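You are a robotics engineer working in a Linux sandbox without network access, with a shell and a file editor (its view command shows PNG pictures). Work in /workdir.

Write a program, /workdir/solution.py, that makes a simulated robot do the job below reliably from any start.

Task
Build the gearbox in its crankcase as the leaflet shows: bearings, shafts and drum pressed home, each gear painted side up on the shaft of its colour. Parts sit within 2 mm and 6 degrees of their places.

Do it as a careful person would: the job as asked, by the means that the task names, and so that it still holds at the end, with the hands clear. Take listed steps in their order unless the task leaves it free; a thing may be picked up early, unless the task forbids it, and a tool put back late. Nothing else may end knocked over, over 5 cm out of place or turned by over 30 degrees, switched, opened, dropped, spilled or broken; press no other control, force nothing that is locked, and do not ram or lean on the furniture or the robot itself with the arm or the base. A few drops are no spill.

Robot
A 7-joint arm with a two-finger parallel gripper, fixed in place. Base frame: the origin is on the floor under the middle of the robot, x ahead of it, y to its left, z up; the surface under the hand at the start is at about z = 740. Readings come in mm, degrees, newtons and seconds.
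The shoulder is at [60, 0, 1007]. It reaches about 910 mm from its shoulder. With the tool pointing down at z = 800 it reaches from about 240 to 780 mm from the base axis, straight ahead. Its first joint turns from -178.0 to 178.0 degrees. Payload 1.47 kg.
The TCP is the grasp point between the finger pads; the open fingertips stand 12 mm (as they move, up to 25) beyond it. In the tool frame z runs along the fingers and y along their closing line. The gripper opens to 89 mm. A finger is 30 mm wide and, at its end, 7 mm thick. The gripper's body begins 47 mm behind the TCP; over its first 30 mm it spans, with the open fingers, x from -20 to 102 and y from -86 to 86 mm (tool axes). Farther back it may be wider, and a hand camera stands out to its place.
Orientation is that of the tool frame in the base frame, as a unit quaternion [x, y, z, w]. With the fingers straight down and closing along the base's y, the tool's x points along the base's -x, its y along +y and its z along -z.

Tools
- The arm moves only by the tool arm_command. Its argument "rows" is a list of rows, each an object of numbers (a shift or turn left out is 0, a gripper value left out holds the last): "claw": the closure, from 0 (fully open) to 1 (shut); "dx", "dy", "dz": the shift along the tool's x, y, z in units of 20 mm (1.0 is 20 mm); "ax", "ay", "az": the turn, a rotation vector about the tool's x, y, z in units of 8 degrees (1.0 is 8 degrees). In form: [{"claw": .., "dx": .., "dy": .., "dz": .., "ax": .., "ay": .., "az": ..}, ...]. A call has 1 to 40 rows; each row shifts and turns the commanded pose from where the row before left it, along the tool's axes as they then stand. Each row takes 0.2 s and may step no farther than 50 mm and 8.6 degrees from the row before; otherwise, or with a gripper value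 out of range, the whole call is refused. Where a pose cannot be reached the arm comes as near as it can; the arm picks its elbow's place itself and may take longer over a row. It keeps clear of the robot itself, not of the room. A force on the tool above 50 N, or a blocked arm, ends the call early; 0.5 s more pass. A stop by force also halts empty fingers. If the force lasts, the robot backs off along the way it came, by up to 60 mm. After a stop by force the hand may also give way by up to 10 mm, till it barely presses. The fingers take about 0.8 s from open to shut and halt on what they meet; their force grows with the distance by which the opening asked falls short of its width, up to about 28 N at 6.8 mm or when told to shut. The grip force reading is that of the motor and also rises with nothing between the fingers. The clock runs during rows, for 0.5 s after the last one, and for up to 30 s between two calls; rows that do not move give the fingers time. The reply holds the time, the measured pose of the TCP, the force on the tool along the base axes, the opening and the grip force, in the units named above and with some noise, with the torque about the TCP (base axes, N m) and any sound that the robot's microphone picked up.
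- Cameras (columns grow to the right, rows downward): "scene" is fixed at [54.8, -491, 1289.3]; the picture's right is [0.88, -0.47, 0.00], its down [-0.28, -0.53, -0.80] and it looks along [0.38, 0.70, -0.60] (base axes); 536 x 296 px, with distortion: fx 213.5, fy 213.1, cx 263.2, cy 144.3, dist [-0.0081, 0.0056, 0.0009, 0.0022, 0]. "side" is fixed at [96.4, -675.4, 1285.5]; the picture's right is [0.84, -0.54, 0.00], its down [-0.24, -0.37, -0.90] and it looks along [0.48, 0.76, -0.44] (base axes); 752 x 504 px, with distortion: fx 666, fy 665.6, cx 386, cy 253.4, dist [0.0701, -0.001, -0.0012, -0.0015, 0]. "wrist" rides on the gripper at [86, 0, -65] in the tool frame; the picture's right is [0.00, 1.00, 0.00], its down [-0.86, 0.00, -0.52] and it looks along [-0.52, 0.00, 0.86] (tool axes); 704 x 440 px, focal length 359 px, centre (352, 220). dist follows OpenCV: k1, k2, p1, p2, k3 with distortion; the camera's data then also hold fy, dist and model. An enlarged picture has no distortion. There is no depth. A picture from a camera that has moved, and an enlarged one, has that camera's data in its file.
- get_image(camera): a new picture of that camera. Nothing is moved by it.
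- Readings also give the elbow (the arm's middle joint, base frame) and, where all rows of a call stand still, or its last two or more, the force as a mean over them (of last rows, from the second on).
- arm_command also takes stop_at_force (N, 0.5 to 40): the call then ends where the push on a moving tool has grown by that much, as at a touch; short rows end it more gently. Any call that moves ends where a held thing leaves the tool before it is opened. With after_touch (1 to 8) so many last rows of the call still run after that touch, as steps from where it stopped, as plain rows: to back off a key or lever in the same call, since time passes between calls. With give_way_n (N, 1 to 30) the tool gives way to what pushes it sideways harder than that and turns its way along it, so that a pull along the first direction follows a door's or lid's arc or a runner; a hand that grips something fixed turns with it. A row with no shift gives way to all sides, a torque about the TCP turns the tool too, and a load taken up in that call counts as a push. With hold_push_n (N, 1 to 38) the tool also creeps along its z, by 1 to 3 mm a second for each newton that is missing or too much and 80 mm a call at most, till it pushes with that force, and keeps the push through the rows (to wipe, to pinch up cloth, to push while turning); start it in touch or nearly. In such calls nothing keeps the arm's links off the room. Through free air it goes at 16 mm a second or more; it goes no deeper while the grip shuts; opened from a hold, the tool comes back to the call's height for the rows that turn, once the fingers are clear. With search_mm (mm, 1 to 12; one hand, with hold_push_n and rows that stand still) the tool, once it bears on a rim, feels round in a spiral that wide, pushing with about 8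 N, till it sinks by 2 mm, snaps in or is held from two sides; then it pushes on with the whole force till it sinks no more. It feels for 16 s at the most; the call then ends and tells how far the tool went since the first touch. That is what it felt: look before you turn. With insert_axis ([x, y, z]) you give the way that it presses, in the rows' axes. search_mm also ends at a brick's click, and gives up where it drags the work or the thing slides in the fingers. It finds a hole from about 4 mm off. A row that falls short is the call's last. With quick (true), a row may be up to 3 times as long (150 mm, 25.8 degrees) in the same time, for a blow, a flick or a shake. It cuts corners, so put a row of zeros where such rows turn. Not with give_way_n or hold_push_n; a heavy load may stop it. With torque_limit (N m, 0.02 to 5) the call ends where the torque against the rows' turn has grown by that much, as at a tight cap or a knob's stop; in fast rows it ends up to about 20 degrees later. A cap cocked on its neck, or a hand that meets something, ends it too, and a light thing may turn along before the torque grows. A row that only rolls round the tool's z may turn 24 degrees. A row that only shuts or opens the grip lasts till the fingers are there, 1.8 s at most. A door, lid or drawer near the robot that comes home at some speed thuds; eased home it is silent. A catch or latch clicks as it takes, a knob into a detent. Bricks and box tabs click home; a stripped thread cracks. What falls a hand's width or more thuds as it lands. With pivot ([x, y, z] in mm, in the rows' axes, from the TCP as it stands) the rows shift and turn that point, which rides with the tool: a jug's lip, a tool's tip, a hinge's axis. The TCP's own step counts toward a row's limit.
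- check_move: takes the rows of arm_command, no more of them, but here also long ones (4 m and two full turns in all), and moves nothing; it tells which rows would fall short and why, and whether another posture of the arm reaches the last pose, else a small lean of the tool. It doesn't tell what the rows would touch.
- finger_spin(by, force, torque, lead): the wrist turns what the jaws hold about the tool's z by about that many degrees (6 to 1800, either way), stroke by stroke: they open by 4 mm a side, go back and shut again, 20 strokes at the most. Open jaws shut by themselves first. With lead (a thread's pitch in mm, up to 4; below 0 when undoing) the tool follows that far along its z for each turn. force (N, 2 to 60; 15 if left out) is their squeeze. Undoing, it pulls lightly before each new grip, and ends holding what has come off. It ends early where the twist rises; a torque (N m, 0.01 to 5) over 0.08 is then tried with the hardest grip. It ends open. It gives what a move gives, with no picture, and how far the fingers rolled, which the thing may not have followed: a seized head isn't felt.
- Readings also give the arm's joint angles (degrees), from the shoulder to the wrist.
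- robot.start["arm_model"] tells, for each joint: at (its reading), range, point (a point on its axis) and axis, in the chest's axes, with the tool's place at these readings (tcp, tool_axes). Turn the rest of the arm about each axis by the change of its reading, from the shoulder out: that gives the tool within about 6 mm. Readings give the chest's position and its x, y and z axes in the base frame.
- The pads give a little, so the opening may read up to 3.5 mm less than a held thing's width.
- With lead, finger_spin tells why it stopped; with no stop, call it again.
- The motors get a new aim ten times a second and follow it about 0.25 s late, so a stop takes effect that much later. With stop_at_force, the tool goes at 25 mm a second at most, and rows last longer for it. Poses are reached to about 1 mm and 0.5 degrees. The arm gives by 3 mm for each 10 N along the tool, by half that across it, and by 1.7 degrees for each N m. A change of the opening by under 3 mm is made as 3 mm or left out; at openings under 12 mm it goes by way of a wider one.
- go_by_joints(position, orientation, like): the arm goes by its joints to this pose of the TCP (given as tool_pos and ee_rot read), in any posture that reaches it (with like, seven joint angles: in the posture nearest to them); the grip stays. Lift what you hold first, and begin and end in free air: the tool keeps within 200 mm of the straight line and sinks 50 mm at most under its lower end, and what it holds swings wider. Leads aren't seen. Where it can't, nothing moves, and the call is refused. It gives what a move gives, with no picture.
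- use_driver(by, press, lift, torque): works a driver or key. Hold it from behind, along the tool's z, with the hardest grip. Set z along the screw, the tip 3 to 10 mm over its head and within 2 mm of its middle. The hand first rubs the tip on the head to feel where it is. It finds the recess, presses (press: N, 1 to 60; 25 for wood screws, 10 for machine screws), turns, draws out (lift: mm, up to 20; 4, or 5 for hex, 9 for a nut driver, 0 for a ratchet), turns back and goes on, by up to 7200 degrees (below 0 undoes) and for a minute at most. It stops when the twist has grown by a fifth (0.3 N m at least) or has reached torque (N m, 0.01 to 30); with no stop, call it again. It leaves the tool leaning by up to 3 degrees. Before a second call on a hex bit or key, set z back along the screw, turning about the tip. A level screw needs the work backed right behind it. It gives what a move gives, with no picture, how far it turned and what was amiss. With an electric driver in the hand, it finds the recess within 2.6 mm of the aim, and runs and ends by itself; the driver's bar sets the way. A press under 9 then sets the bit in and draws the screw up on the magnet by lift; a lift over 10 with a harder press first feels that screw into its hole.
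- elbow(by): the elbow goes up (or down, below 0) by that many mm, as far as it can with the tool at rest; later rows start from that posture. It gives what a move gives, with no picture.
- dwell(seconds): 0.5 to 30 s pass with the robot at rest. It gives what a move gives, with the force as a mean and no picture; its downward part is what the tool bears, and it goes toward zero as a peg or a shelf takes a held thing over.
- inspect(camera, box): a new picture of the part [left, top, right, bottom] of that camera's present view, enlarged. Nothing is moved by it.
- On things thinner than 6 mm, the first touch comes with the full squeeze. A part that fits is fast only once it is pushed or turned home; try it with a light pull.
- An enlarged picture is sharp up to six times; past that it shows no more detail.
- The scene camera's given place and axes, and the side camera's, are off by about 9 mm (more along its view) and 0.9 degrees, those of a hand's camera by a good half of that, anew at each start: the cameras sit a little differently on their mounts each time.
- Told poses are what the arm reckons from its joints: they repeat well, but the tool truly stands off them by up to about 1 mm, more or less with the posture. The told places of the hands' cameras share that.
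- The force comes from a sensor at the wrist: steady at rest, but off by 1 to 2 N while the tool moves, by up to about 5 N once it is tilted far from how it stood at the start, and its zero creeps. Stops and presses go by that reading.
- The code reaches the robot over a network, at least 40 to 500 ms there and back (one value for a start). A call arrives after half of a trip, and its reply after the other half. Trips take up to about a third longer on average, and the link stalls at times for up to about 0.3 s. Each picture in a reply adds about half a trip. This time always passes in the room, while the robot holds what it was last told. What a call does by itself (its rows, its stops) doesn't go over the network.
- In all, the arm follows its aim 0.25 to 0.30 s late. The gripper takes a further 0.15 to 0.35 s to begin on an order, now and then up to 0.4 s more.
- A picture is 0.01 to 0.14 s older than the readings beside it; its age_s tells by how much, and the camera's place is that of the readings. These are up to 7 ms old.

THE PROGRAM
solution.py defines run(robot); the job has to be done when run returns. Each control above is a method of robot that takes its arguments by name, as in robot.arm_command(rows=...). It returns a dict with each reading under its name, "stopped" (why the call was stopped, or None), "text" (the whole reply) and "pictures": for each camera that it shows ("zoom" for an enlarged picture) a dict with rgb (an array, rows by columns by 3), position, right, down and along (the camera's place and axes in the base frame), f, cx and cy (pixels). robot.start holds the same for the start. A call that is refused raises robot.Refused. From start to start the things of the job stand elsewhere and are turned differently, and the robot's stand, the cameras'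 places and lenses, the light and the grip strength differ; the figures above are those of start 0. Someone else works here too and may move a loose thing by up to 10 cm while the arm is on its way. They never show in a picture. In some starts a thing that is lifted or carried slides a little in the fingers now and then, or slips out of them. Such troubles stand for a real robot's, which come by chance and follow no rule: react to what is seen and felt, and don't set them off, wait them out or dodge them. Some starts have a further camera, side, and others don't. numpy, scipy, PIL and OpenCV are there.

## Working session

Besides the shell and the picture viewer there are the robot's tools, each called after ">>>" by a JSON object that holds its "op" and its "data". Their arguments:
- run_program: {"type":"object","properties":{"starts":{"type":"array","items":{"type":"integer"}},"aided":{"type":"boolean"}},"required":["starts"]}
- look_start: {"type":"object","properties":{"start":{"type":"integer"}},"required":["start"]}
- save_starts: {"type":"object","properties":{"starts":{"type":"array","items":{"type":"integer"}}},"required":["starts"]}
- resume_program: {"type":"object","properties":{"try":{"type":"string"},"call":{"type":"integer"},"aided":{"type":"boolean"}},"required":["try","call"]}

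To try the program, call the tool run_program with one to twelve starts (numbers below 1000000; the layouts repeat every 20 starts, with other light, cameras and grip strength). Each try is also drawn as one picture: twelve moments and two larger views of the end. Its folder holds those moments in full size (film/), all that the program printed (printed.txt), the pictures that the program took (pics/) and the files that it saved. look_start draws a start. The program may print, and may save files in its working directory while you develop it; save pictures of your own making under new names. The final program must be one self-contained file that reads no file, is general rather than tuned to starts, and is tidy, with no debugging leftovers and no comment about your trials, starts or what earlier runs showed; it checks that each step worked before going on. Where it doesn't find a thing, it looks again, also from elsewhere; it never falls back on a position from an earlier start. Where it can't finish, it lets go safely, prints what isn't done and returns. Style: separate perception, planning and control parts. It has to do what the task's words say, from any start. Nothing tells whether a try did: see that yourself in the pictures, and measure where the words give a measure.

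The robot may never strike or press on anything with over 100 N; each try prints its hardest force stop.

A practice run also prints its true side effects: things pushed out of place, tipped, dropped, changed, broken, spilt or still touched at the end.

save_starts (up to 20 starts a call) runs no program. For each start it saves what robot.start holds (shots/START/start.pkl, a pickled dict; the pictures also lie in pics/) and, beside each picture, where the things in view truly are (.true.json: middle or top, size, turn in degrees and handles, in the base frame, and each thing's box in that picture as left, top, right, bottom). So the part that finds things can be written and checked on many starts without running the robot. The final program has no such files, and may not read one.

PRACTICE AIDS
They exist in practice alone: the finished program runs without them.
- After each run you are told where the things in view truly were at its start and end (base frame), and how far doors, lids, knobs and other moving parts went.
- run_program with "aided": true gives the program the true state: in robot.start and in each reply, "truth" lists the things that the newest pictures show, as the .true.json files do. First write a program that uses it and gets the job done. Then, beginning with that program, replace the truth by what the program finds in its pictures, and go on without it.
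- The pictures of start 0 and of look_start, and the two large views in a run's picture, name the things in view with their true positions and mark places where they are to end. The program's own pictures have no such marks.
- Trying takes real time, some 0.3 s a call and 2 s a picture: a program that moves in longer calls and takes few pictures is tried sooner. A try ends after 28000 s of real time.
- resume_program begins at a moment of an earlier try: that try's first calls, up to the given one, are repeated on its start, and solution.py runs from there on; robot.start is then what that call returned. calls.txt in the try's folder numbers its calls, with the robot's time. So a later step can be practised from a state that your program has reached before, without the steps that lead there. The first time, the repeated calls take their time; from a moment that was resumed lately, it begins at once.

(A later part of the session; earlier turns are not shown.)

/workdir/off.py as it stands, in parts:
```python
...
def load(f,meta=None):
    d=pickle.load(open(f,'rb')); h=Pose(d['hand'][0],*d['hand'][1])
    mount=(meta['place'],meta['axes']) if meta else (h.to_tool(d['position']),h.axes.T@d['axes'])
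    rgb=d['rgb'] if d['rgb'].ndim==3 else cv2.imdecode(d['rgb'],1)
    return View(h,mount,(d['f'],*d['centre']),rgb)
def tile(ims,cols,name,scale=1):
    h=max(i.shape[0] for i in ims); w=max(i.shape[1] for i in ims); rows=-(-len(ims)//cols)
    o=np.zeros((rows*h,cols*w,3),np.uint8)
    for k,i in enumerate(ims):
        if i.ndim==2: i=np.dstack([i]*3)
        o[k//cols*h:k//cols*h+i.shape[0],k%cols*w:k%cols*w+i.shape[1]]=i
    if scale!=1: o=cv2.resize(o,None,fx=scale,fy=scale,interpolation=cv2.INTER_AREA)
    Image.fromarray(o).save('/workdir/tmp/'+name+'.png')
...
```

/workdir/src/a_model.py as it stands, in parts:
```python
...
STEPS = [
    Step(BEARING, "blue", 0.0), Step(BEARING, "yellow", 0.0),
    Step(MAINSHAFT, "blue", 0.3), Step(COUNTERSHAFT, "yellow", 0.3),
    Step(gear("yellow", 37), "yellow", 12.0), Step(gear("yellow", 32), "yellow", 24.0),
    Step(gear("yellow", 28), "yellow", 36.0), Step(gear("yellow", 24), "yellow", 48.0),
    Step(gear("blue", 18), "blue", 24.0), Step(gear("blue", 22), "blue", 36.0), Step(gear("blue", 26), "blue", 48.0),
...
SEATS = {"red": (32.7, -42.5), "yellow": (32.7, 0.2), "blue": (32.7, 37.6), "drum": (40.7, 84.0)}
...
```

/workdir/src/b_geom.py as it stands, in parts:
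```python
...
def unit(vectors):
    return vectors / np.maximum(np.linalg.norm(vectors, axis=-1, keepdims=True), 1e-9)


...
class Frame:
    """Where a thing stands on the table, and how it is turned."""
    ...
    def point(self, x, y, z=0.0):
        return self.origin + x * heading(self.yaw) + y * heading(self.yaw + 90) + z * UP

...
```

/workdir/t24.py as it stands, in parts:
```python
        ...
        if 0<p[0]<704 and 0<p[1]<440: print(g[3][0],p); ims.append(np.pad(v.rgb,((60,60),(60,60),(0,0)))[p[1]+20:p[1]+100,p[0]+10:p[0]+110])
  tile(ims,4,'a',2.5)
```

>>> {"op": "run_program", "data": {"starts": [74,75,76,77,78,79,80,81,82,83,84,85]}}

```text
start 74: the program ran to its end; ended at 659 s after 288 calls; force stops 0; side effects: none; picture: runs/036_start74/film.png
truly, at the start (base frame, mm): biggest yellow-ringed gear middle [687.0, 376.0, 746.0], turned -80.0 degrees; big yellow-ringed gear middle [546.0, 205.0, 746.0], turned -88.0 degrees; small yellow-ringed gear middle [631.0, 240.0, 746.0], turned -113.0 degrees; smallest yellow-ringed gear middle [528.0, 283.0, 746.0], turned -77.0 degrees; small blue-ringed gear middle [541.0, -122.0, 746.0], turned -80.0 degrees; medium blue-ringed gear middle [596.0, 318.0, 746.0], turned -74.0 degrees; big blue-ringed gear middle [536.0, -50.0, 746.0], turned -82.0 degrees; red-ringed gear middle [562.0, -308.0, 746.0], turned -83.0 degrees; gearbox bearing middle [714.0, -30.0, 745.0], turned -89.0 degrees; gearbox bearing middle [505.0, -199.0, 745.0], turned -53.0 degrees; mainshaft middle [740.0, -140.0, 793.0], turned -90.0 degrees; countershaft middle [740.0, -190.0, 787.0], turned -90.0 degrees; kick-start spindle middle [740.0, -240.0, 778.0], turned -90.0 degrees; shift drum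 middle [740.0, -295.0, 782.0], turned -90.0 degrees
truly, at the end (base frame, mm): biggest yellow-ringed gear middle [635.0, 37.0, 803.0], turned -49.0 degrees; big yellow-ringed gear middle [635.0, 37.0, 815.0], turned -88.0 degrees; small yellow-ringed gear middle [635.0, 37.0, 827.0], turned -113.0 degrees; smallest yellow-ringed gear middle [635.0, 38.0, 839.0], turned -77.0 degrees; small blue-ringed gear middle [635.0, 75.0, 815.0], turned -79.0 degrees; medium blue-ringed gear middle [635.0, 75.0, 827.0], turned -75.0 degrees; big blue-ringed gear middle [635.0, 75.0, 839.0], turned -49.0 degrees; red-ringed gear middle [635.0, -5.0, 803.0], turned -80.0 degrees; gearbox bearing middle [635.0, 37.0, 790.0], turned -149.0 degrees; gearbox bearing middle [635.0, 75.0, 790.0], turned -53.0 degrees; mainshaft middle [635.0, 75.0, 834.0], turned -90.0 degrees; countershaft middle [635.0, 37.0, 828.0], turned -138.0 degrees; kick-start spindle middle [635.0, -6.0, 819.0], turned -114.0 degrees; shift drum middle [643.0, 121.0, 823.0], turned -134.0 degrees
The gearbox is built.

start 75: the program ran to its end; ended at 778 s after 347 calls; force stops 0; side effects: none; picture: runs/036_start75/film.png
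truly, at the start (base frame, mm): biggest yellow-ringed gear middle [715.0, 366.0, 746.0], turned -94.0 degrees; big yellow-ringed gear middle [465.0, 144.0, 746.0], turned -91.0 degrees; small yellow-ringed gear middle [657.0, 236.0, 746.0], turned -118.0 degrees; smallest yellow-ringed gear middle [509.0, 379.0, 746.0], turned -96.0 degrees; small blue-ringed gear middle [667.0, -196.0, 746.0], turned -84.0 degrees; medium blue-ringed gear middle [489.0, 204.0, 746.0], turned -75.0 degrees; big blue-ringed gear middle [643.0, -116.0, 746.0], turned -65.0 degrees; red-ringed gear middle [654.0, -317.0, 746.0], turned -76.0 degrees; gearbox bearing middle [536.0, -98.0, 745.0], turned -116.0 degrees; gearbox bearing middle [563.0, -200.0, 745.0], turned -88.0 degrees; mainshaft middle [740.0, -140.0, 793.0], turned -90.0 degrees; countershaft middle [740.0, -190.0, 787.0], turned -90.0 degrees; kick-start spindle middle [740.0, -240.0, 778.0], turned -90.0 degrees; shift drum middle [740.0, -295.0, 782.0], turned -90.0 degrees
truly, at the end (base frame, mm): biggest yellow-ringed gear middle [635.0, 38.0, 803.0], turned -64.0 degrees; big yellow-ringed gear middle [635.0, 37.0, 815.0], turned -148.0 degrees; small yellow-ringed gear middle [635.0, 38.0, 827.0], turned -118.0 degrees; smallest yellow-ringed gear middle [635.0, 38.0, 839.0], turned -96.0 degrees; small blue-ringed gear middle [635.0, 75.0, 815.0], turned -82.0 degrees; medium blue-ringed gear middle [635.0, 75.0, 827.0], turned -75.0 degrees; big blue-ringed gear middle [635.0, 75.0, 839.0], turned -69.0 degrees; red-ringed gear middle [635.0, -5.0, 803.0], turned -59.0 degrees; gearbox bearing middle [635.0, 37.0, 790.0], turned -116.0 degrees; gearbox bearing middle [635.0, 75.0, 790.0], turned -88.0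 degrees; mainshaft middle [635.0, 75.0, 834.0], turned -90.0 degrees; countershaft middle [635.0, 38.0, 828.0], turned -126.0 degrees; kick-start spindle middle [635.0, -5.0, 819.0], turned -144.0 degrees; shift drum middle [643.0, 121.0, 823.0], turned -133.0 degrees; leaflet middle [890.0, 29.0, 873.0], turned -82.0 degrees
Trying again: the bearing is no longer where it was seen.
Trying again: a move ended early (stopped in row 8: the held thing left the tool).
The gearbox is built.

start 76: the program ran to its end; ended at 610 s after 304 calls; force stops 0; side effects: none; picture: runs/036_start76/film.png
truly, at the start (base frame, mm): biggest yellow-ringed gear middle [802.0, 191.0, 746.0], turned -127.0 degrees; big yellow-ringed gear middle [512.0, 137.0, 746.0], turned -77.0 degrees; small yellow-ringed gear middle [692.0, 235.0, 746.0], turned -85.0 degrees; smallest yellow-ringed gear middle [528.0, 313.0, 746.0], turned -108.0 degrees; small blue-ringed gear middle [671.0, -141.0, 746.0], turned -91.0 degrees; medium blue-ringed gear middle [607.0, 236.0, 746.0], turned -86.0 degrees; big blue-ringed gear middle [741.0, -34.0, 746.0], turned -78.0 degrees; red-ringed gear middle [533.0, -280.0, 746.0], turned -92.0 degrees; gearbox bearing middle [612.0, -135.0, 745.0], turned -109.0 degrees; gearbox bearing middle [562.0, -218.0, 745.0], turned -66.0 degrees; mainshaft middle [740.0, -140.0, 793.0], turned -90.0 degrees; countershaft middle [740.0, -190.0, 787.0], turned -90.0 degrees; kick-start spindle middle [740.0, -240.0, 778.0], turned -90.0 degrees; shift drum middle [740.0, -295.0, 782.0], turned -90.0 degrees
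truly, at the end (base frame, mm): biggest yellow-ringed gear middle [635.0, 37.0, 803.0], turned -46.0 degrees; big yellow-ringed gear middle [635.0, 38.0, 815.0], turned -106.0 degrees; small yellow-ringed gear middle [635.0, 37.0, 827.0], turned -85.0 degrees; smallest yellow-ringed gear middle [635.0, 37.0, 839.0], turned -107.0 degrees; small blue-ringed gear middle [635.0, 75.0, 815.0], turned -92.0 degrees; medium blue-ringed gear middle [635.0, 75.0, 827.0], turned -86.0 degrees; big blue-ringed gear middle [635.0, 75.0, 839.0], turned -120.0 degrees; red-ringed gear middle [635.0, -6.0, 803.0], turned -92.0 degrees; gearbox bearing middle [635.0, 75.0, 790.0], turned -107.0 degrees; gearbox bearing middle [635.0, 37.0, 790.0], turned -67.0 degrees; mainshaft middle [635.0, 75.0, 834.0], turned -90.0 degrees; countershaft middle [635.0, 37.0, 828.0], turned -133.0 degrees; kick-start spindle middle [635.0, -6.0, 819.0], turned -144.0 degrees; shift drum middle [643.0, 121.0, 823.0], turned -132.0 degrees
The gearbox is built.

start 77: the program ran to its end; ended at 665 s after 302 calls; force stops 0; side effects: none; picture: runs/036_start77/film.png
truly, at the start (base frame, mm): biggest yellow-ringed gear middle [662.0, 311.0, 746.0], turned -112.0 degrees; big yellow-ringed gear middle [522.0, 136.0, 746.0], turned -81.0 degrees; small yellow-ringed gear middle [780.0, 133.0, 746.0], turned -101.0 degrees; smallest yellow-ringed gear middle [550.0, 257.0, 746.0], turned -56.0 degrees; small blue-ringed gear middle [635.0, -198.0, 746.0], turned -97.0 degrees; medium blue-ringed gear middle [733.0, 198.0, 746.0], turned -56.0 degrees; big blue-ringed gear middle [668.0, -142.0, 746.0], turned -68.0 degrees; red-ringed gear middle [640.0, -247.0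, 746.0], turned -83.0 degrees; gearbox bearing middle [566.0, -87.0, 745.0], turned -103.0 degrees; gearbox bearing middle [570.0, -166.0, 745.0], turned -79.0 degrees; mainshaft middle [740.0, -140.0, 793.0], turned -90.0 degrees; countershaft middle [740.0, -190.0, 787.0], turned -90.0 degrees; kick-start spindle middle [740.0, -240.0, 778.0], turned -90.0 degrees; shift drum middle [740.0, -295.0, 782.0], turned -90.0 degrees
truly, at the end (base frame, mm): biggest yellow-ringed gear middle [635.0, 38.0, 803.0], turned -111.0 degrees; big yellow-ringed gear middle [635.0, 37.0, 815.0], turned -126.0 degrees; small yellow-ringed gear middle [635.0, 38.0, 827.0], turned -173.0 degrees; smallest yellow-ringed gear middle [635.0, 38.0, 839.0], turned -56.0 degrees; small blue-ringed gear middle [635.0, 75.0, 815.0], turned -98.0 degrees; medium blue-ringed gear middle [635.0, 75.0, 827.0], turned -56.0 degrees; big blue-ringed gear middle [635.0, 75.0, 839.0], turned -68.0 degrees; red-ringed gear middle [635.0, -5.0, 803.0], turned -82.0 degrees; gearbox bearing middle [635.0, 37.0, 790.0], turned -104.0 degrees; gearbox bearing middle [635.0, 75.0, 790.0], turned -76.0 degrees; mainshaft middle [635.0, 75.0, 834.0], turned -90.0 degrees; countershaft middle [635.0, 38.0, 828.0], turned -132.0 degrees; kick-start spindle middle [635.0, -5.0, 819.0], turned -138.0 degrees; shift drum middle [643.0, 121.0, 823.0], turned -125.0 degrees
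The gearbox is built.

start 78: the program ran to its end; ended at 755 s after 316 calls; force stops 0; side effects: none; picture: runs/036_start78/film.png
truly, at the start (base frame, mm): biggest yellow-ringed gear middle [709.0, 325.0, 746.0], turned -90.0 degrees; big yellow-ringed gear middle [498.0, 118.0, 746.0], turned -112.0 degrees; small yellow-ringed gear middle [641.0, 212.0, 746.0], turned -94.0 degrees; smallest yellow-ringed gear middle [503.0, 376.0, 746.0], turned -128.0 degrees; small blue-ringed gear middle [681.0, -191.0, 746.0], turned -91.0 degrees; medium blue-ringed gear middle [464.0, 191.0, 746.0], turned -114.0 degrees; big blue-ringed gear middle [679.0, -90.0, 746.0], turned -66.0 degrees; red-ringed gear middle [684.0, -305.0, 746.0], turned -104.0 degrees; gearbox bearing middle [487.0, -118.0, 745.0], turned -115.0 degrees; gearbox bearing middle [566.0, -164.0, 745.0], turned -64.0 degrees; mainshaft middle [740.0, -140.0, 793.0], turned -90.0 degrees; countershaft middle [740.0, -190.0, 787.0], turned -90.0 degrees; kick-start spindle middle [740.0, -240.0, 778.0], turned -90.0 degrees; shift drum middle [740.0, -295.0, 782.0], turned -90.0 degrees
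truly, at the end (base frame, mm): biggest yellow-ringed gear middle [635.0, 37.0, 803.0], turned -48.0 degrees; big yellow-ringed gear middle [635.0, 37.0, 815.0], turned -137.0 degrees; small yellow-ringed gear middle [635.0, 37.0, 827.0], turned -95.0 degrees; smallest yellow-ringed gear middle [635.0, 37.0, 839.0], turned -128.0 degrees; small blue-ringed gear middle [635.0, 75.0, 815.0], turned -27.0 degrees; medium blue-ringed gear middle [635.0, 75.0, 827.0], turned -114.0 degrees; big blue-ringed gear middle [635.0, 75.0, 839.0], turned -72.0 degrees; red-ringed gear middle [635.0, -5.0, 803.0], turned -33.0 degrees; gearbox bearing middle [635.0, 37.0, 790.0], turned -115.0 degrees; gearbox bearing middle [635.0, 75.0, 790.0], turned -64.0 degrees; mainshaft middle [635.0, 75.0, 834.0], turned -91.0 degrees; countershaft middle [635.0, 37.0, 828.0], turned -133.0 degrees; kick-start spindle middle [635.0, -6.0, 819.0], turned -144.0 degrees; shift drum middle [643.0, 121.0, 823.0], turned -134.0 degrees; leaflet middle [877.0, 91.0, 873.0], turned -87.0 degrees
Trying again: the yellow gear with 32 teeth did not come up in the fingers.
The gearbox is built.

start 79: the program ran to its end; ended at 888 s after 388 calls; force stops 0; side effects: none; picture: runs/036_start79/film.png
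truly, at the start (base frame, mm): biggest yellow-ringed gear middle [713.0, 362.0, 746.0], turned -55.0 degrees; big yellow-ringed gear middle [596.0, 233.0, 746.0], turned -112.0 degrees; small yellow-ringed gear middle [729.0, 110.0, 746.0], turned -83.0 degrees; smallest yellow-ringed gear middle [591.0, 404.0, 746.0], turned -112.0 degrees; small blue-ringed gear middle [601.0, -115.0, 746.0], turned -114.0 degrees; medium blue-ringed gear middle [706.0, 289.0, 746.0], turned -87.0 degrees; big blue-ringed gear middle [666.0, -126.0, 746.0], turned -70.0 degrees; red-ringed gear middle [562.0, -246.0, 746.0], turned -124.0 degrees; gearbox bearing middle [487.0, -28.0, 745.0], turned -82.0 degrees; gearbox bearing middle [468.0, -92.0, 745.0], turned -95.0 degrees; mainshaft middle [740.0, -140.0, 793.0], turned -90.0 degrees; countershaft middle [740.0, -190.0, 787.0], turned -90.0 degrees; kick-start spindle middle [740.0, -240.0, 778.0], turned -90.0 degrees; shift drum middle [740.0, -295.0, 782.0], turned -90.0 degrees
truly, at the end (base frame, mm): biggest yellow-ringed gear middle [635.0, 37.0, 803.0], turned -18.0 degrees; big yellow-ringed gear middle [635.0, 38.0, 815.0], turned -112.0 degrees; small yellow-ringed gear middle [635.0, 37.0, 827.0], turned -173.0 degrees; smallest yellow-ringed gear middle [635.0, 38.0, 839.0], turned -111.0 degrees; small blue-ringed gear middle [635.0, 75.0, 815.0], turned -113.0 degrees; medium blue-ringed gear middle [635.0, 75.0, 827.0], turned -86.0 degrees; big blue-ringed gear middle [635.0, 75.0, 839.0], turned -73.0 degrees; red-ringed gear middle [635.0, -5.0, 803.0], turned -124.0 degrees; gearbox bearing middle [635.0, 37.0, 790.0], turned -80.0 degrees; gearbox bearing middle [635.0, 75.0, 790.0], turned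 -96.0 degrees; mainshaft middle [635.0, 75.0, 834.0], turned -90.0 degrees; countershaft middle [635.0, 37.0, 828.0], turned -138.0 degrees; kick-start spindle middle [635.0, -5.0, 819.0], turned -149.0 degrees; shift drum middle [643.0, 121.0, 823.0], turned -89.0 degrees
Trying again: a move ended early (stopped in row 8: the held thing left the tool).
Trying again: a move ended early (stopped in row 10: the held thing left the tool).
The gearbox is built.

start 80: the program ran to its end; ended at 618 s after 308 calls; force stops 0; side effects: none; picture: runs/036_start80/film.png
truly, at the start (base frame, mm): biggest yellow-ringed gear middle [729.0, 323.0, 746.0], turned -121.0 degrees; big yellow-ringed gear middle [517.0, 132.0, 746.0], turned -128.0 degrees; small yellow-ringed gear middle [585.0, 210.0, 746.0], turned -95.0 degrees; smallest yellow-ringed gear middle [509.0, 366.0, 746.0], turned -124.0 degrees; small blue-ringed gear middle [609.0, -93.0, 746.0], turned -81.0 degrees; medium blue-ringed gear middle [538.0, 280.0, 746.0], turned -55.0 degrees; big blue-ringed gear middle [532.0, -47.0, 746.0], turned -76.0 degrees; red-ringed gear middle [676.0, -320.0, 746.0], turned -88.0 degrees; gearbox bearing middle [686.0, -114.0, 745.0], turned -112.0 degrees; gearbox bearing middle [452.0, -139.0, 745.0], turned -71.0 degrees; mainshaft middle [740.0, -140.0, 793.0], turned -90.0 degrees; countershaft middle [740.0, -190.0, 787.0], turned -90.0 degrees; kick-start spindle middle [740.0, -240.0, 778.0], turned -90.0 degrees; shift drum middle [740.0, -295.0, 782.0], turned -90.0 degrees
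truly, at the end (base frame, mm): biggest yellow-ringed gear middle [635.0, 38.0, 803.0], turned -78.0 degrees; big yellow-ringed gear middle [635.0, 38.0, 815.0], turned -164.0 degrees; small yellow-ringed gear middle [635.0, 38.0, 827.0], turned -96.0 degrees; smallest yellow-ringed gear middle [635.0, 38.0, 839.0], turned -124.0 degrees; small blue-ringed gear middle [635.0, 75.0, 815.0], turned -79.0 degrees; medium blue-ringed gear middle [635.0, 75.0, 827.0], turned -55.0 degrees; big blue-ringed gear middle [635.0, 75.0, 839.0], turned -78.0 degrees; red-ringed gear middle [635.0, -5.0, 803.0], turned -46.0 degrees; gearbox bearing middle [635.0, 75.0, 790.0], turned 15.0 degrees; gearbox bearing middle [635.0, 38.0, 790.0], turned -74.0 degrees; mainshaft middle [635.0, 75.0, 834.0], turned -90.0 degrees; countershaft middle [635.0, 38.0, 828.0], turned -114.0 degrees; kick-start spindle middle [635.0, -5.0, 819.0], turned -133.0 degrees; shift drum middle [643.0, 121.0, 823.0], turned -126.0 degrees
Trying again: the blue gear with 26 teeth did not come up in the fingers.
The gearbox is built.

start 81: the program ran to its end; ended at 582 s after 292 calls; force stops 0; side effects: none; picture: runs/036_start81/film.png
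truly, at the start (base frame, mm): biggest yellow-ringed gear middle [690.0, 370.0, 746.0], turned -70.0 degrees; big yellow-ringed gear middle [538.0, 172.0, 746.0], turned -69.0 degrees; small yellow-ringed gear middle [681.0, 265.0, 746.0], turned -81.0 degrees; smallest yellow-ringed gear middle [571.0, 387.0, 746.0], turned -97.0 degrees; small blue-ringed gear middle [636.0, -168.0, 746.0], turned -77.0 degrees; medium blue-ringed gear middle [528.0, 327.0, 746.0], turned -110.0 degrees; big blue-ringed gear middle [656.0, -99.0, 746.0], turned -108.0 degrees; red-ringed gear middle [526.0, -192.0, 746.0], turned -105.0 degrees; gearbox bearing middle [526.0, -116.0, 745.0], turned -59.0 degrees; gearbox bearing middle [605.0, -233.0, 745.0], turned -97.0 degrees; mainshaft middle [740.0, -140.0, 793.0], turned -90.0 degrees; countershaft middle [740.0, -190.0, 787.0], turned -90.0 degrees; kick-start spindle middle [740.0, -240.0, 778.0], turned -90.0 degrees; shift drum middle [740.0, -295.0, 782.0], turned -90.0 degrees
truly, at the end (base frame, mm): biggest yellow-ringed gear middle [635.0, 37.0, 803.0], turned -45.0 degrees; big yellow-ringed gear middle [635.0, 37.0, 815.0], turned -87.0 degrees; small yellow-ringed gear middle [635.0, 37.0, 827.0], turned -81.0 degrees; smallest yellow-ringed gear middle [635.0, 37.0, 839.0], turned -98.0 degrees; small blue-ringed gear middle [635.0, 75.0, 815.0], turned -77.0 degrees; medium blue-ringed gear middle [635.0, 75.0, 827.0], turned -110.0 degrees; big blue-ringed gear middle [635.0, 75.0, 839.0], turned -107.0 degrees; red-ringed gear middle [635.0, -6.0, 803.0], turned -105.0 degrees; gearbox bearing middle [635.0, 37.0, 790.0], turned -58.0 degrees; gearbox bearing middle [635.0, 75.0, 790.0], turned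 -97.0 degrees; mainshaft middle [635.0, 75.0, 834.0], turned -90.0 degrees; countershaft middle [635.0, 37.0, 828.0], turned -132.0 degrees; kick-start spindle middle [635.0, -6.0, 819.0], turned -144.0 degrees; shift drum middle [643.0, 121.0, 823.0], turned -134.0 degrees
The gearbox is built.

start 82: the program ran to its end; ended at 565 s after 299 calls; force stops 0; side effects: none; picture: runs/036_start82/film.png
truly, at the start (base frame, mm): biggest yellow-ringed gear middle [768.0, 351.0, 746.0], turned -85.0 degrees; big yellow-ringed gear middle [459.0, 119.0, 746.0], turned -63.0 degrees; small yellow-ringed gear middle [667.0, 211.0, 746.0], turned -90.0 degrees; smallest yellow-ringed gear middle [530.0, 287.0, 746.0], turned -100.0 degrees; small blue-ringed gear middle [582.0, -134.0, 746.0], turned -84.0 degrees; medium blue-ringed gear middle [666.0, 293.0, 746.0], turned -74.0 degrees; big blue-ringed gear middle [657.0, -102.0, 746.0], turned -93.0 degrees; red-ringed gear middle [546.0, -282.0, 746.0], turned -73.0 degrees; gearbox bearing middle [518.0, -147.0, 745.0], turned -111.0 degrees; gearbox bearing middle [478.0, -80.0, 745.0], turned -62.0 degrees; mainshaft middle [740.0, -140.0, 793.0], turned -90.0 degrees; countershaft middle [740.0, -190.0, 787.0], turned -90.0 degrees; kick-start spindle middle [740.0, -240.0, 778.0], turned -90.0 degrees; shift drum middle [740.0, -295.0, 782.0], turned -90.0 degrees
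truly, at the end (base frame, mm): biggest yellow-ringed gear middle [635.0, 37.0, 803.0], turned -39.0 degrees; big yellow-ringed gear middle [635.0, 37.0, 815.0], turned -63.0 degrees; small yellow-ringed gear middle [635.0, 37.0, 827.0], turned -90.0 degrees; smallest yellow-ringed gear middle [635.0, 37.0, 839.0], turned -103.0 degrees; small blue-ringed gear middle [635.0, 75.0, 815.0], turned -83.0 degrees; medium blue-ringed gear middle [635.0, 75.0, 827.0], turned -75.0 degrees; big blue-ringed gear middle [635.0, 75.0, 839.0], turned -97.0 degrees; red-ringed gear middle [635.0, -5.0, 803.0], turned -74.0 degrees; gearbox bearing middle [635.0, 37.0, 790.0], turned -109.0 degrees; gearbox bearing middle [635.0, 75.0, 790.0], turned -66.0 degrees; mainshaft middle [635.0, 75.0, 834.0], turned -90.0 degrees; countershaft middle [635.0, 37.0, 828.0], turned -102.0 degrees; kick-start spindle middle [635.0, -6.0, 819.0], turned -114.0 degrees; shift drum middle [643.0, 121.0, 823.0], turned -132.0 degrees; leaflet middle [872.0, -43.0, 873.0], turned -89.0 degrees
The gearbox is built.

start 83: the program ran to its end; ended at 660 s after 330 calls; force stops 0; side effects: none; picture: runs/036_start83/film.png
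truly, at the start (base frame, mm): biggest yellow-ringed gear middle [816.0, 198.0, 746.0], turned -86.0 degrees; big yellow-ringed gear middle [562.0, 241.0, 746.0], turned -124.0 degrees; small yellow-ringed gear middle [707.0, 258.0, 746.0], turned -70.0 degrees; smallest yellow-ringed gear middle [567.0, 424.0, 746.0], turned -100.0 degrees; small blue-ringed gear middle [645.0, -181.0, 746.0], turned -97.0 degrees; medium blue-ringed gear middle [496.0, 323.0, 746.0], turned -86.0 degrees; big blue-ringed gear middle [670.0, -129.0, 746.0], turned -88.0 degrees; red-ringed gear middle [667.0, -316.0, 746.0], turned -108.0 degrees; gearbox bearing middle [590.0, -121.0, 745.0], turned -65.0 degrees; gearbox bearing middle [527.0, -70.0, 745.0], turned -119.0 degrees; mainshaft middle [740.0, -140.0, 793.0], turned -90.0 degrees; countershaft middle [740.0, -190.0, 787.0], turned -90.0 degrees; kick-start spindle middle [740.0, -240.0, 778.0], turned -90.0 degrees; shift drum middle [740.0, -295.0, 782.0], turned -90.0 degrees
truly, at the end (base frame, mm): biggest yellow-ringed gear middle [635.0, 38.0, 803.0], turned -32.0 degrees; big yellow-ringed gear middle [635.0, 38.0, 815.0], turned -125.0 degrees; small yellow-ringed gear middle [635.0, 37.0, 827.0], turned -73.0 degrees; smallest yellow-ringed gear middle [635.0, 37.0, 839.0], turned -104.0 degrees; small blue-ringed gear middle [635.0, 75.0, 815.0], turned -101.0 degrees; medium blue-ringed gear middle [635.0, 75.0, 827.0], turned -85.0 degrees; big blue-ringed gear middle [635.0, 75.0, 839.0], turned -134.0 degrees; red-ringed gear middle [635.0, -6.0, 803.0], turned -82.0 degrees; gearbox bearing middle [635.0, 75.0, 790.0], turned -65.0 degrees; gearbox bearing middle [635.0, 37.0, 790.0], turned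 -116.0 degrees; mainshaft middle [635.0, 75.0, 834.0], turned -90.0 degrees; countershaft middle [635.0, 37.0, 828.0], turned -119.0 degrees; kick-start spindle middle [635.0, -6.0, 819.0], turned -132.0 degrees; shift drum middle [643.0, 121.0, 823.0], turned -121.0 degrees
Trying again: the bearing is no longer where it was seen.
Trying again: the red gear with 20 teeth did not come up in the fingers.
The gearbox is built.

start 84: the program ran to its end; ended at 746 s after 337 calls; force stops 0; side effects: none; picture: runs/036_start84/film.png
truly, at the start (base frame, mm): biggest yellow-ringed gear middle [702.0, 347.0, 746.0], turned -76.0 degrees; big yellow-ringed gear middle [498.0, 120.0, 746.0], turned -108.0 degrees; small yellow-ringed gear middle [618.0, 223.0, 746.0], turned -105.0 degrees; smallest yellow-ringed gear middle [567.0, 437.0, 746.0], turned -91.0 degrees; small blue-ringed gear middle [626.0, -158.0, 746.0], turned -81.0 degrees; medium blue-ringed gear middle [540.0, 197.0, 746.0], turned -81.0 degrees; big blue-ringed gear middle [532.0, -69.0, 746.0], turned -113.0 degrees; red-ringed gear middle [661.0, -318.0, 746.0], turned -109.0 degrees; gearbox bearing middle [682.0, -106.0, 745.0], turned -118.0 degrees; gearbox bearing middle [584.0, -211.0, 745.0], turned -87.0 degrees; mainshaft middle [740.0, -140.0, 793.0], turned -90.0 degrees; countershaft middle [740.0, -190.0, 787.0], turned -90.0 degrees; kick-start spindle middle [740.0, -240.0, 778.0], turned -90.0 degrees; shift drum middle [740.0, -295.0, 782.0], turned -90.0 degrees
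truly, at the end (base frame, mm): biggest yellow-ringed gear middle [635.0, 37.0, 803.0], turned -46.0 degrees; big yellow-ringed gear middle [635.0, 38.0, 815.0], turned -145.0 degrees; small yellow-ringed gear middle [635.0, 37.0, 827.0], turned -105.0 degrees; smallest yellow-ringed gear middle [635.0, 37.0, 839.0], turned -91.0 degrees; small blue-ringed gear middle [635.0, 75.0, 815.0], turned -81.0 degrees; medium blue-ringed gear middle [635.0, 75.0, 827.0], turned 164.0 degrees; big blue-ringed gear middle [635.0, 75.0, 839.0], turned -101.0 degrees; red-ringed gear middle [635.0, -5.0, 803.0], turned -91.0 degrees; gearbox bearing middle [635.0, 75.0, 790.0], turned 25.0 degrees; gearbox bearing middle [635.0, 37.0, 790.0], turned -86.0 degrees; mainshaft middle [635.0, 75.0, 834.0], turned -91.0 degrees; countershaft middle [635.0, 37.0, 828.0], turned -132.0 degrees; kick-start spindle middle [635.0, -6.0, 819.0], turned -116.0 degrees; shift drum middle [643.0, 121.0, 823.0], turned -133.0 degrees
Trying again: a move ended early (stopped in row 11: the held thing left the tool).
The gearbox is built.

start 85: the program ran to its end; ended at 733 s after 355 calls; force stops 0; side effects: none; picture: runs/036_start85/film.png
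truly, at the start (base frame, mm): biggest yellow-ringed gear middle [682.0, 309.0, 746.0], turned -108.0 degrees; big yellow-ringed gear middle [513.0, 129.0, 746.0], turned -99.0 degrees; small yellow-ringed gear middle [740.0, 204.0, 746.0], turned -78.0 degrees; smallest yellow-ringed gear middle [659.0, 389.0, 746.0], turned -121.0 degrees; small blue-ringed gear middle [787.0, -91.0, 746.0], turned -54.0 degrees; medium blue-ringed gear middle [520.0, 298.0, 746.0], turned -115.0 degrees; big blue-ringed gear middle [672.0, -108.0, 746.0], turned -102.0 degrees; red-ringed gear middle [558.0, -269.0, 746.0], turned -99.0 degrees; gearbox bearing middle [463.0, -49.0, 745.0], turned -90.0 degrees; gearbox bearing middle [515.0, -93.0, 745.0], turned -77.0 degrees; mainshaft middle [740.0, -140.0, 793.0], turned -90.0 degrees; countershaft middle [740.0, -190.0, 787.0], turned -90.0 degrees; kick-start spindle middle [740.0, -240.0, 778.0], turned -90.0 degrees; shift drum middle [740.0, -295.0, 782.0], turned -90.0 degrees
truly, at the end (base frame, mm): biggest yellow-ringed gear middle [635.0, 37.0, 803.0], turned -111.0 degrees; big yellow-ringed gear middle [635.0, 37.0, 815.0], turned -135.0 degrees; small yellow-ringed gear middle [635.0, 37.0, 827.0], turned -74.0 degrees; smallest yellow-ringed gear middle [635.0, 37.0, 839.0], turned -128.0 degrees; small blue-ringed gear middle [635.0, 75.0, 815.0], turned 17.0 degrees; medium blue-ringed gear middle [635.0, 75.0, 827.0], turned -109.0 degrees; big blue-ringed gear middle [635.0, 75.0, 839.0], turned -126.0 degrees; red-ringed gear middle [635.0, -6.0, 803.0], turned -99.0 degrees; gearbox bearing middle [635.0, 37.0, 790.0], turned -91.0 degrees; gearbox bearing middle [635.0, 75.0, 790.0], turned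 -75.0 degrees; mainshaft middle [635.0, 75.0, 834.0], turned -90.0 degrees; countershaft middle [635.0, 37.0, 828.0], turned -118.0 degrees; kick-start spindle middle [635.0, -6.0, 819.0], turned -144.0 degrees; shift drum middle [643.0, 121.0, 823.0], turned -134.0 degrees
Trying again: a move ended early (stopped in row 7: the held thing left the tool).
Trying again: a move ended early (stopped in row 4: the held thing left the tool).
The gearbox is built.
```

```bash
cd /workdir && ls runs/036_start79 runs/036_start79/film | tr '\n' ' '; ls runs/036_start79/pics | tail -4; python3 -c "
from PIL import Image; print(Image.open('runs/036_start79/film.png').size)"; md5sum solution.py; cat runs/036_*/printed.txt | sed 's/stopped in row [0-9]*: //; s/the \(yellow\|blue\|red\) gear with [0-9]* teeth/gear/' | sort | uniq -c
```

```text
runs/036_start79: calls.txt film film.png pics printed.txt solution.py  runs/036_start79/film: 00_0s.png 01_37s.png 02_67s.png 03_107s.png 04_157s.png 05_198s.png 06_286s.png 07_360s.png 08_500s.png 09_695s.png 10_773s.png 11_888s.png 424_zoom.json
424_zoom.png
438_zoom.json
438_zoom.png
(1280, 1000)
d70c1eba177970b0bdf35b5810694e49  solution.py
     12 The gearbox is built.
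      6 Trying again: a move ended early (the held thing left the tool).
      3 Trying again: gear did not come up in the fingers.
      2 Trying again: the bearing is no longer where it was seen.
```

View /workdir/runs/036_start79/film.png

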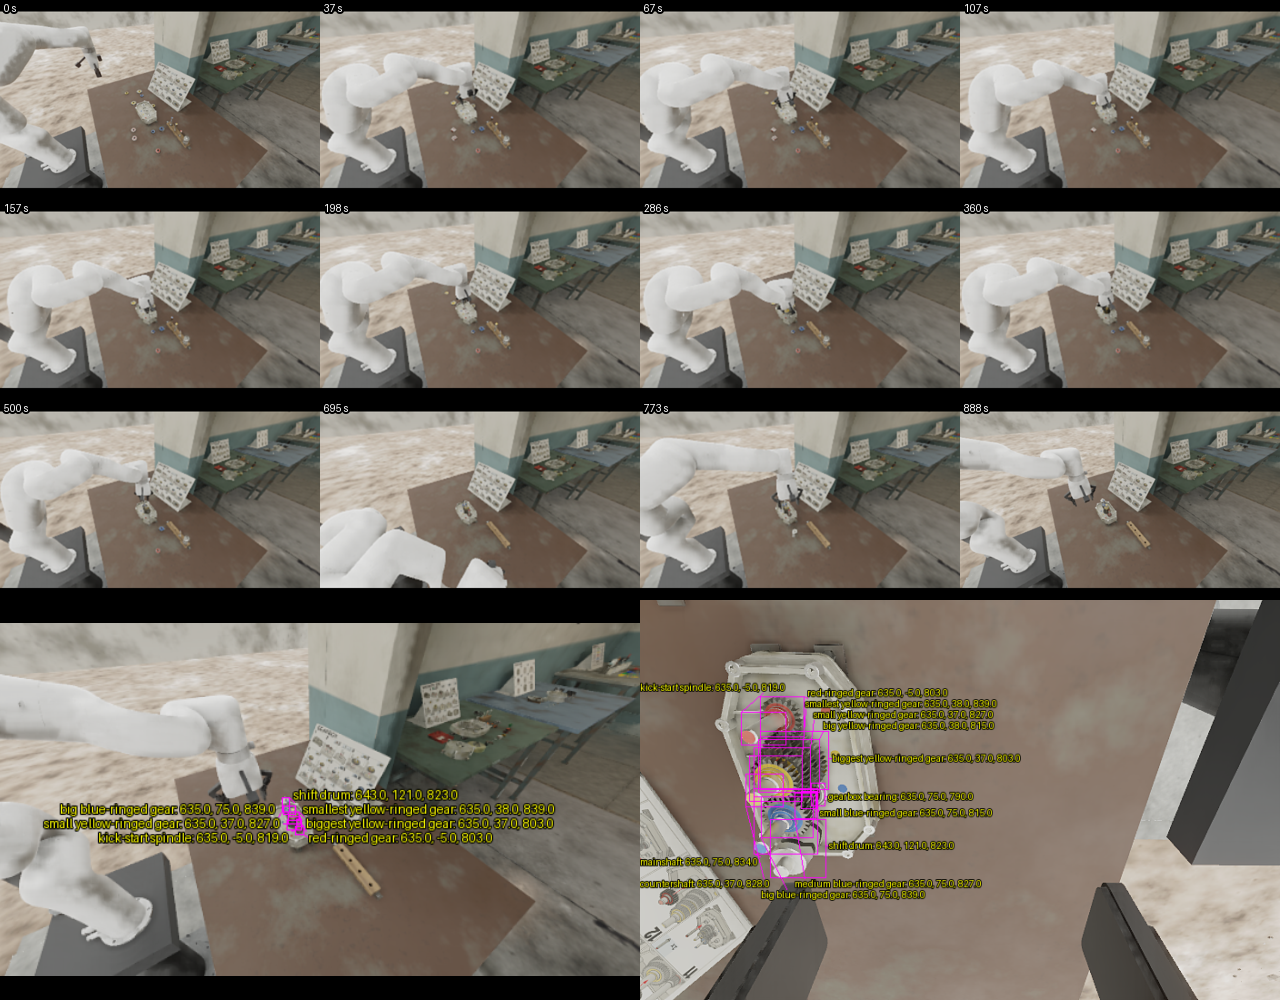

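```bash
cd /workdir && cat > t33.py <<'E'
exec(open('off.py').read())
import json
b=Frame(np.array([602.3,37.3,785]),0); ims=[]
for n in range(74,86):
    Z=[]
    for f in sorted(glob.glob('runs/036_start%d/pics/*_zoom.json'%n)):
        j=json.load(open(f)); w,h=Image.open(f[:-4]+'png').size; Z.append((f,j,w,h))
    for s in STEPS:
        if s.part.shape!='gear': continue
        home=b.point(*SEATS[s.seat],s.rise+12); best=None
        for f,j,w,h in Z:
            ray=unit(np.array(j['along'])+np.array(j['right'])*(w/2-j['cx'])/j['f']+np.array(j['down'])*(h/2-j['cy'])/j['f'])
            d=home-j['position']; miss=np.linalg.norm(np.cross(d,ray))
            if miss<3.5 and np.linalg.norm(d)<280: best=f
        ims.append(np.array(Image.open(best[:-4]+'png').convert('RGB').resize((84,68))) if best else np.zeros((68,84,3),np.uint8))
tile(ims,16,'a')
E
python3 t33.py
```

```text
(no output)
```

View /workdir/tmp/a.png

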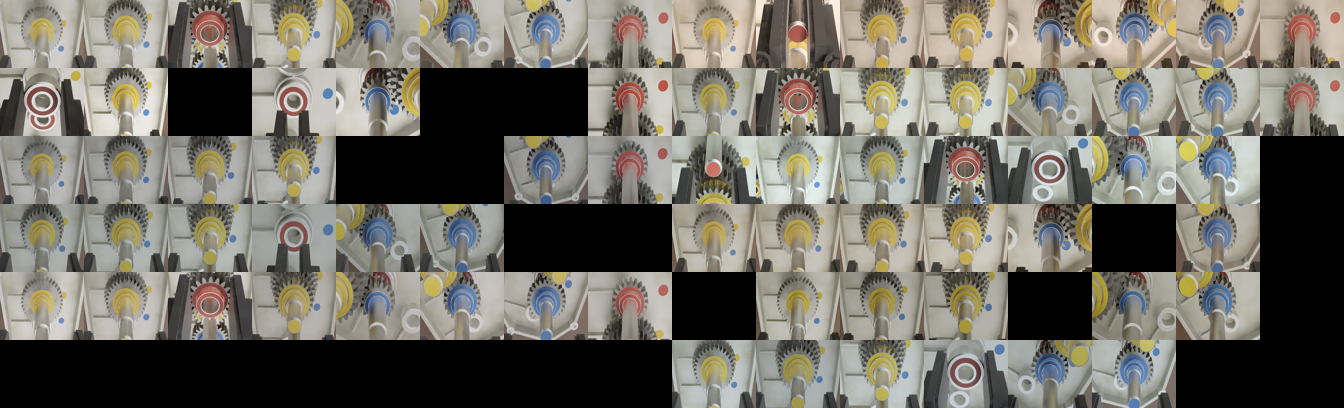

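```bash
cd /workdir && python3 - <<'E'
s=open('t33.py').read()
s=s.replace("best=None\n","best=None; bs=9\n").replace("            if miss<3.5 and np.linalg.norm(d)<280: best=f\n","""            dist=np.linalg.norm(d); field=min(w,h)/2/j['f']*dist
            sc=miss/4+25*abs(math.log(field/(s.part.girth/2+8)))+min(abs(dist-x) for x in(150,180,210,250))/4
            if sc<bs: best,bs=f,sc
""")
open('t33.py','w').write(s)
E
python3 t33.py
```

```text
(no output)
```

View /workdir/tmp/a.png

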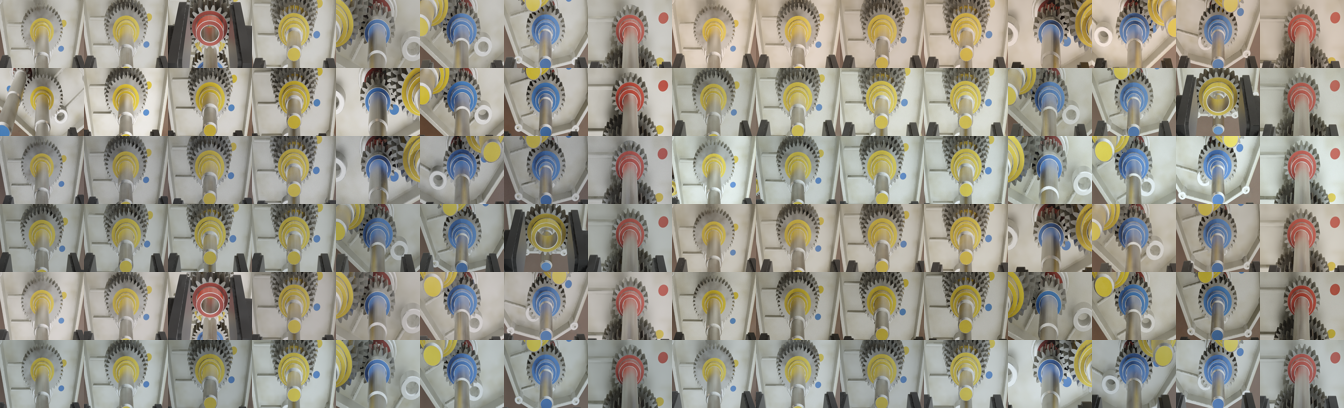

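```bash
cd /workdir && python3 - <<'E'
s=open('t33.py').read()
s=s.replace("for n in range(74,86):","for n,k in ((74,6),(77,10),(80,10),(82,6)):").replace("    for s in STEPS:","    for s in STEPS[k:k+1]:").replace("bs=9\n","bs=9; C=[]\n")
s=s.replace("            if sc<bs: best,bs=f,sc\n","            C.append((sc,f))\n        best=sorted(C)[1][1]\n").replace("(84,68)","(168,136)").replace("tile(ims,16","tile(ims,4")
open('t34.py','w').write(s)
E
python3 t34.py; cmp solution.py runs/036_start85/solution.py && echo same
```

```text
same
```

View /workdir/tmp/a.png

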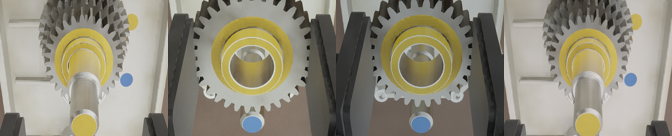

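```bash
cd /workdir && python3 - <<'E'
s=open('t33.py').read()
s=s.replace("for n in range(74,86):\n    Z=[]","for n,k in ((74,6),(77,10),(80,10),(82,6)):\n    Z=[]; after=''").replace("    for s in STEPS:","    for s in STEPS[k-1:k+1]:")
s=s.replace("        for f,j,w,h in Z:","        for f,j,w,h in [z for z in Z if z[0]>after][:4 if after else 999]:")
s=s.replace("        ims.append(","        after=best; print(n,s.part.name,best[-12:])\n        if s is STEPS[k]: ims.append(").replace("(84,68)","(168,136)").replace("tile(ims,16","tile(ims,4").replace("bs=9\n","bs=30\n")
open('t34.py','w').write(s)
E
python3 t34.py | tr '\n' ';'
```

```text
74 yellow gear with 32 teeth 84_zoom.json;74 yellow gear with 28 teeth 01_zoom.json;77 blue gear with 22 teeth 87_zoom.json;77 blue gear with 26 teeth 96_zoom.json;80 blue gear with 22 teeth 91_zoom.json;80 blue gear with 26 teeth 00_zoom.json;82 yellow gear with 32 teeth 88_zoom.json;82 yellow gear with 28 teeth 06_zoom.json;
```

View /workdir/tmp/a.png

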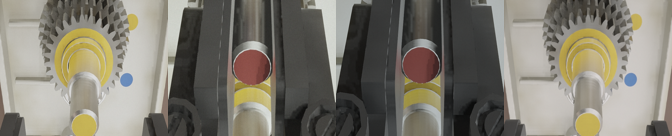

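```bash
cd /workdir && python3 - <<'E'
exec(open('off.py').read())
ims=[]
for n,end in ((74,'01_zoom'),(77,'87_zoom'),(80,'91_zoom'),(82,'06_zoom')):
    F=sorted(glob.glob('runs/036_start%d/pics/*_zoom.png'%n)); i=max(k for k,f in enumerate(F) if end in f and int(os.path.basename(f)[:3])>150 and int(os.path.basename(f)[:3])<(260 if n in(74,82) else 330))
    ims+=[np.array(Image.open(f).convert('RGB').resize((100,80))) for f in F[i-9:i+4]]
tile(ims,13,'a')
E
```

```text
(no output)
```

View /workdir/tmp/a.png

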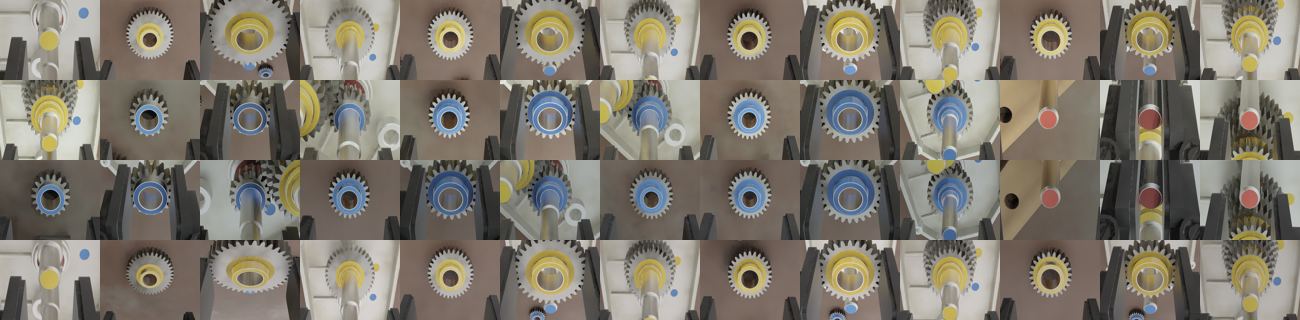

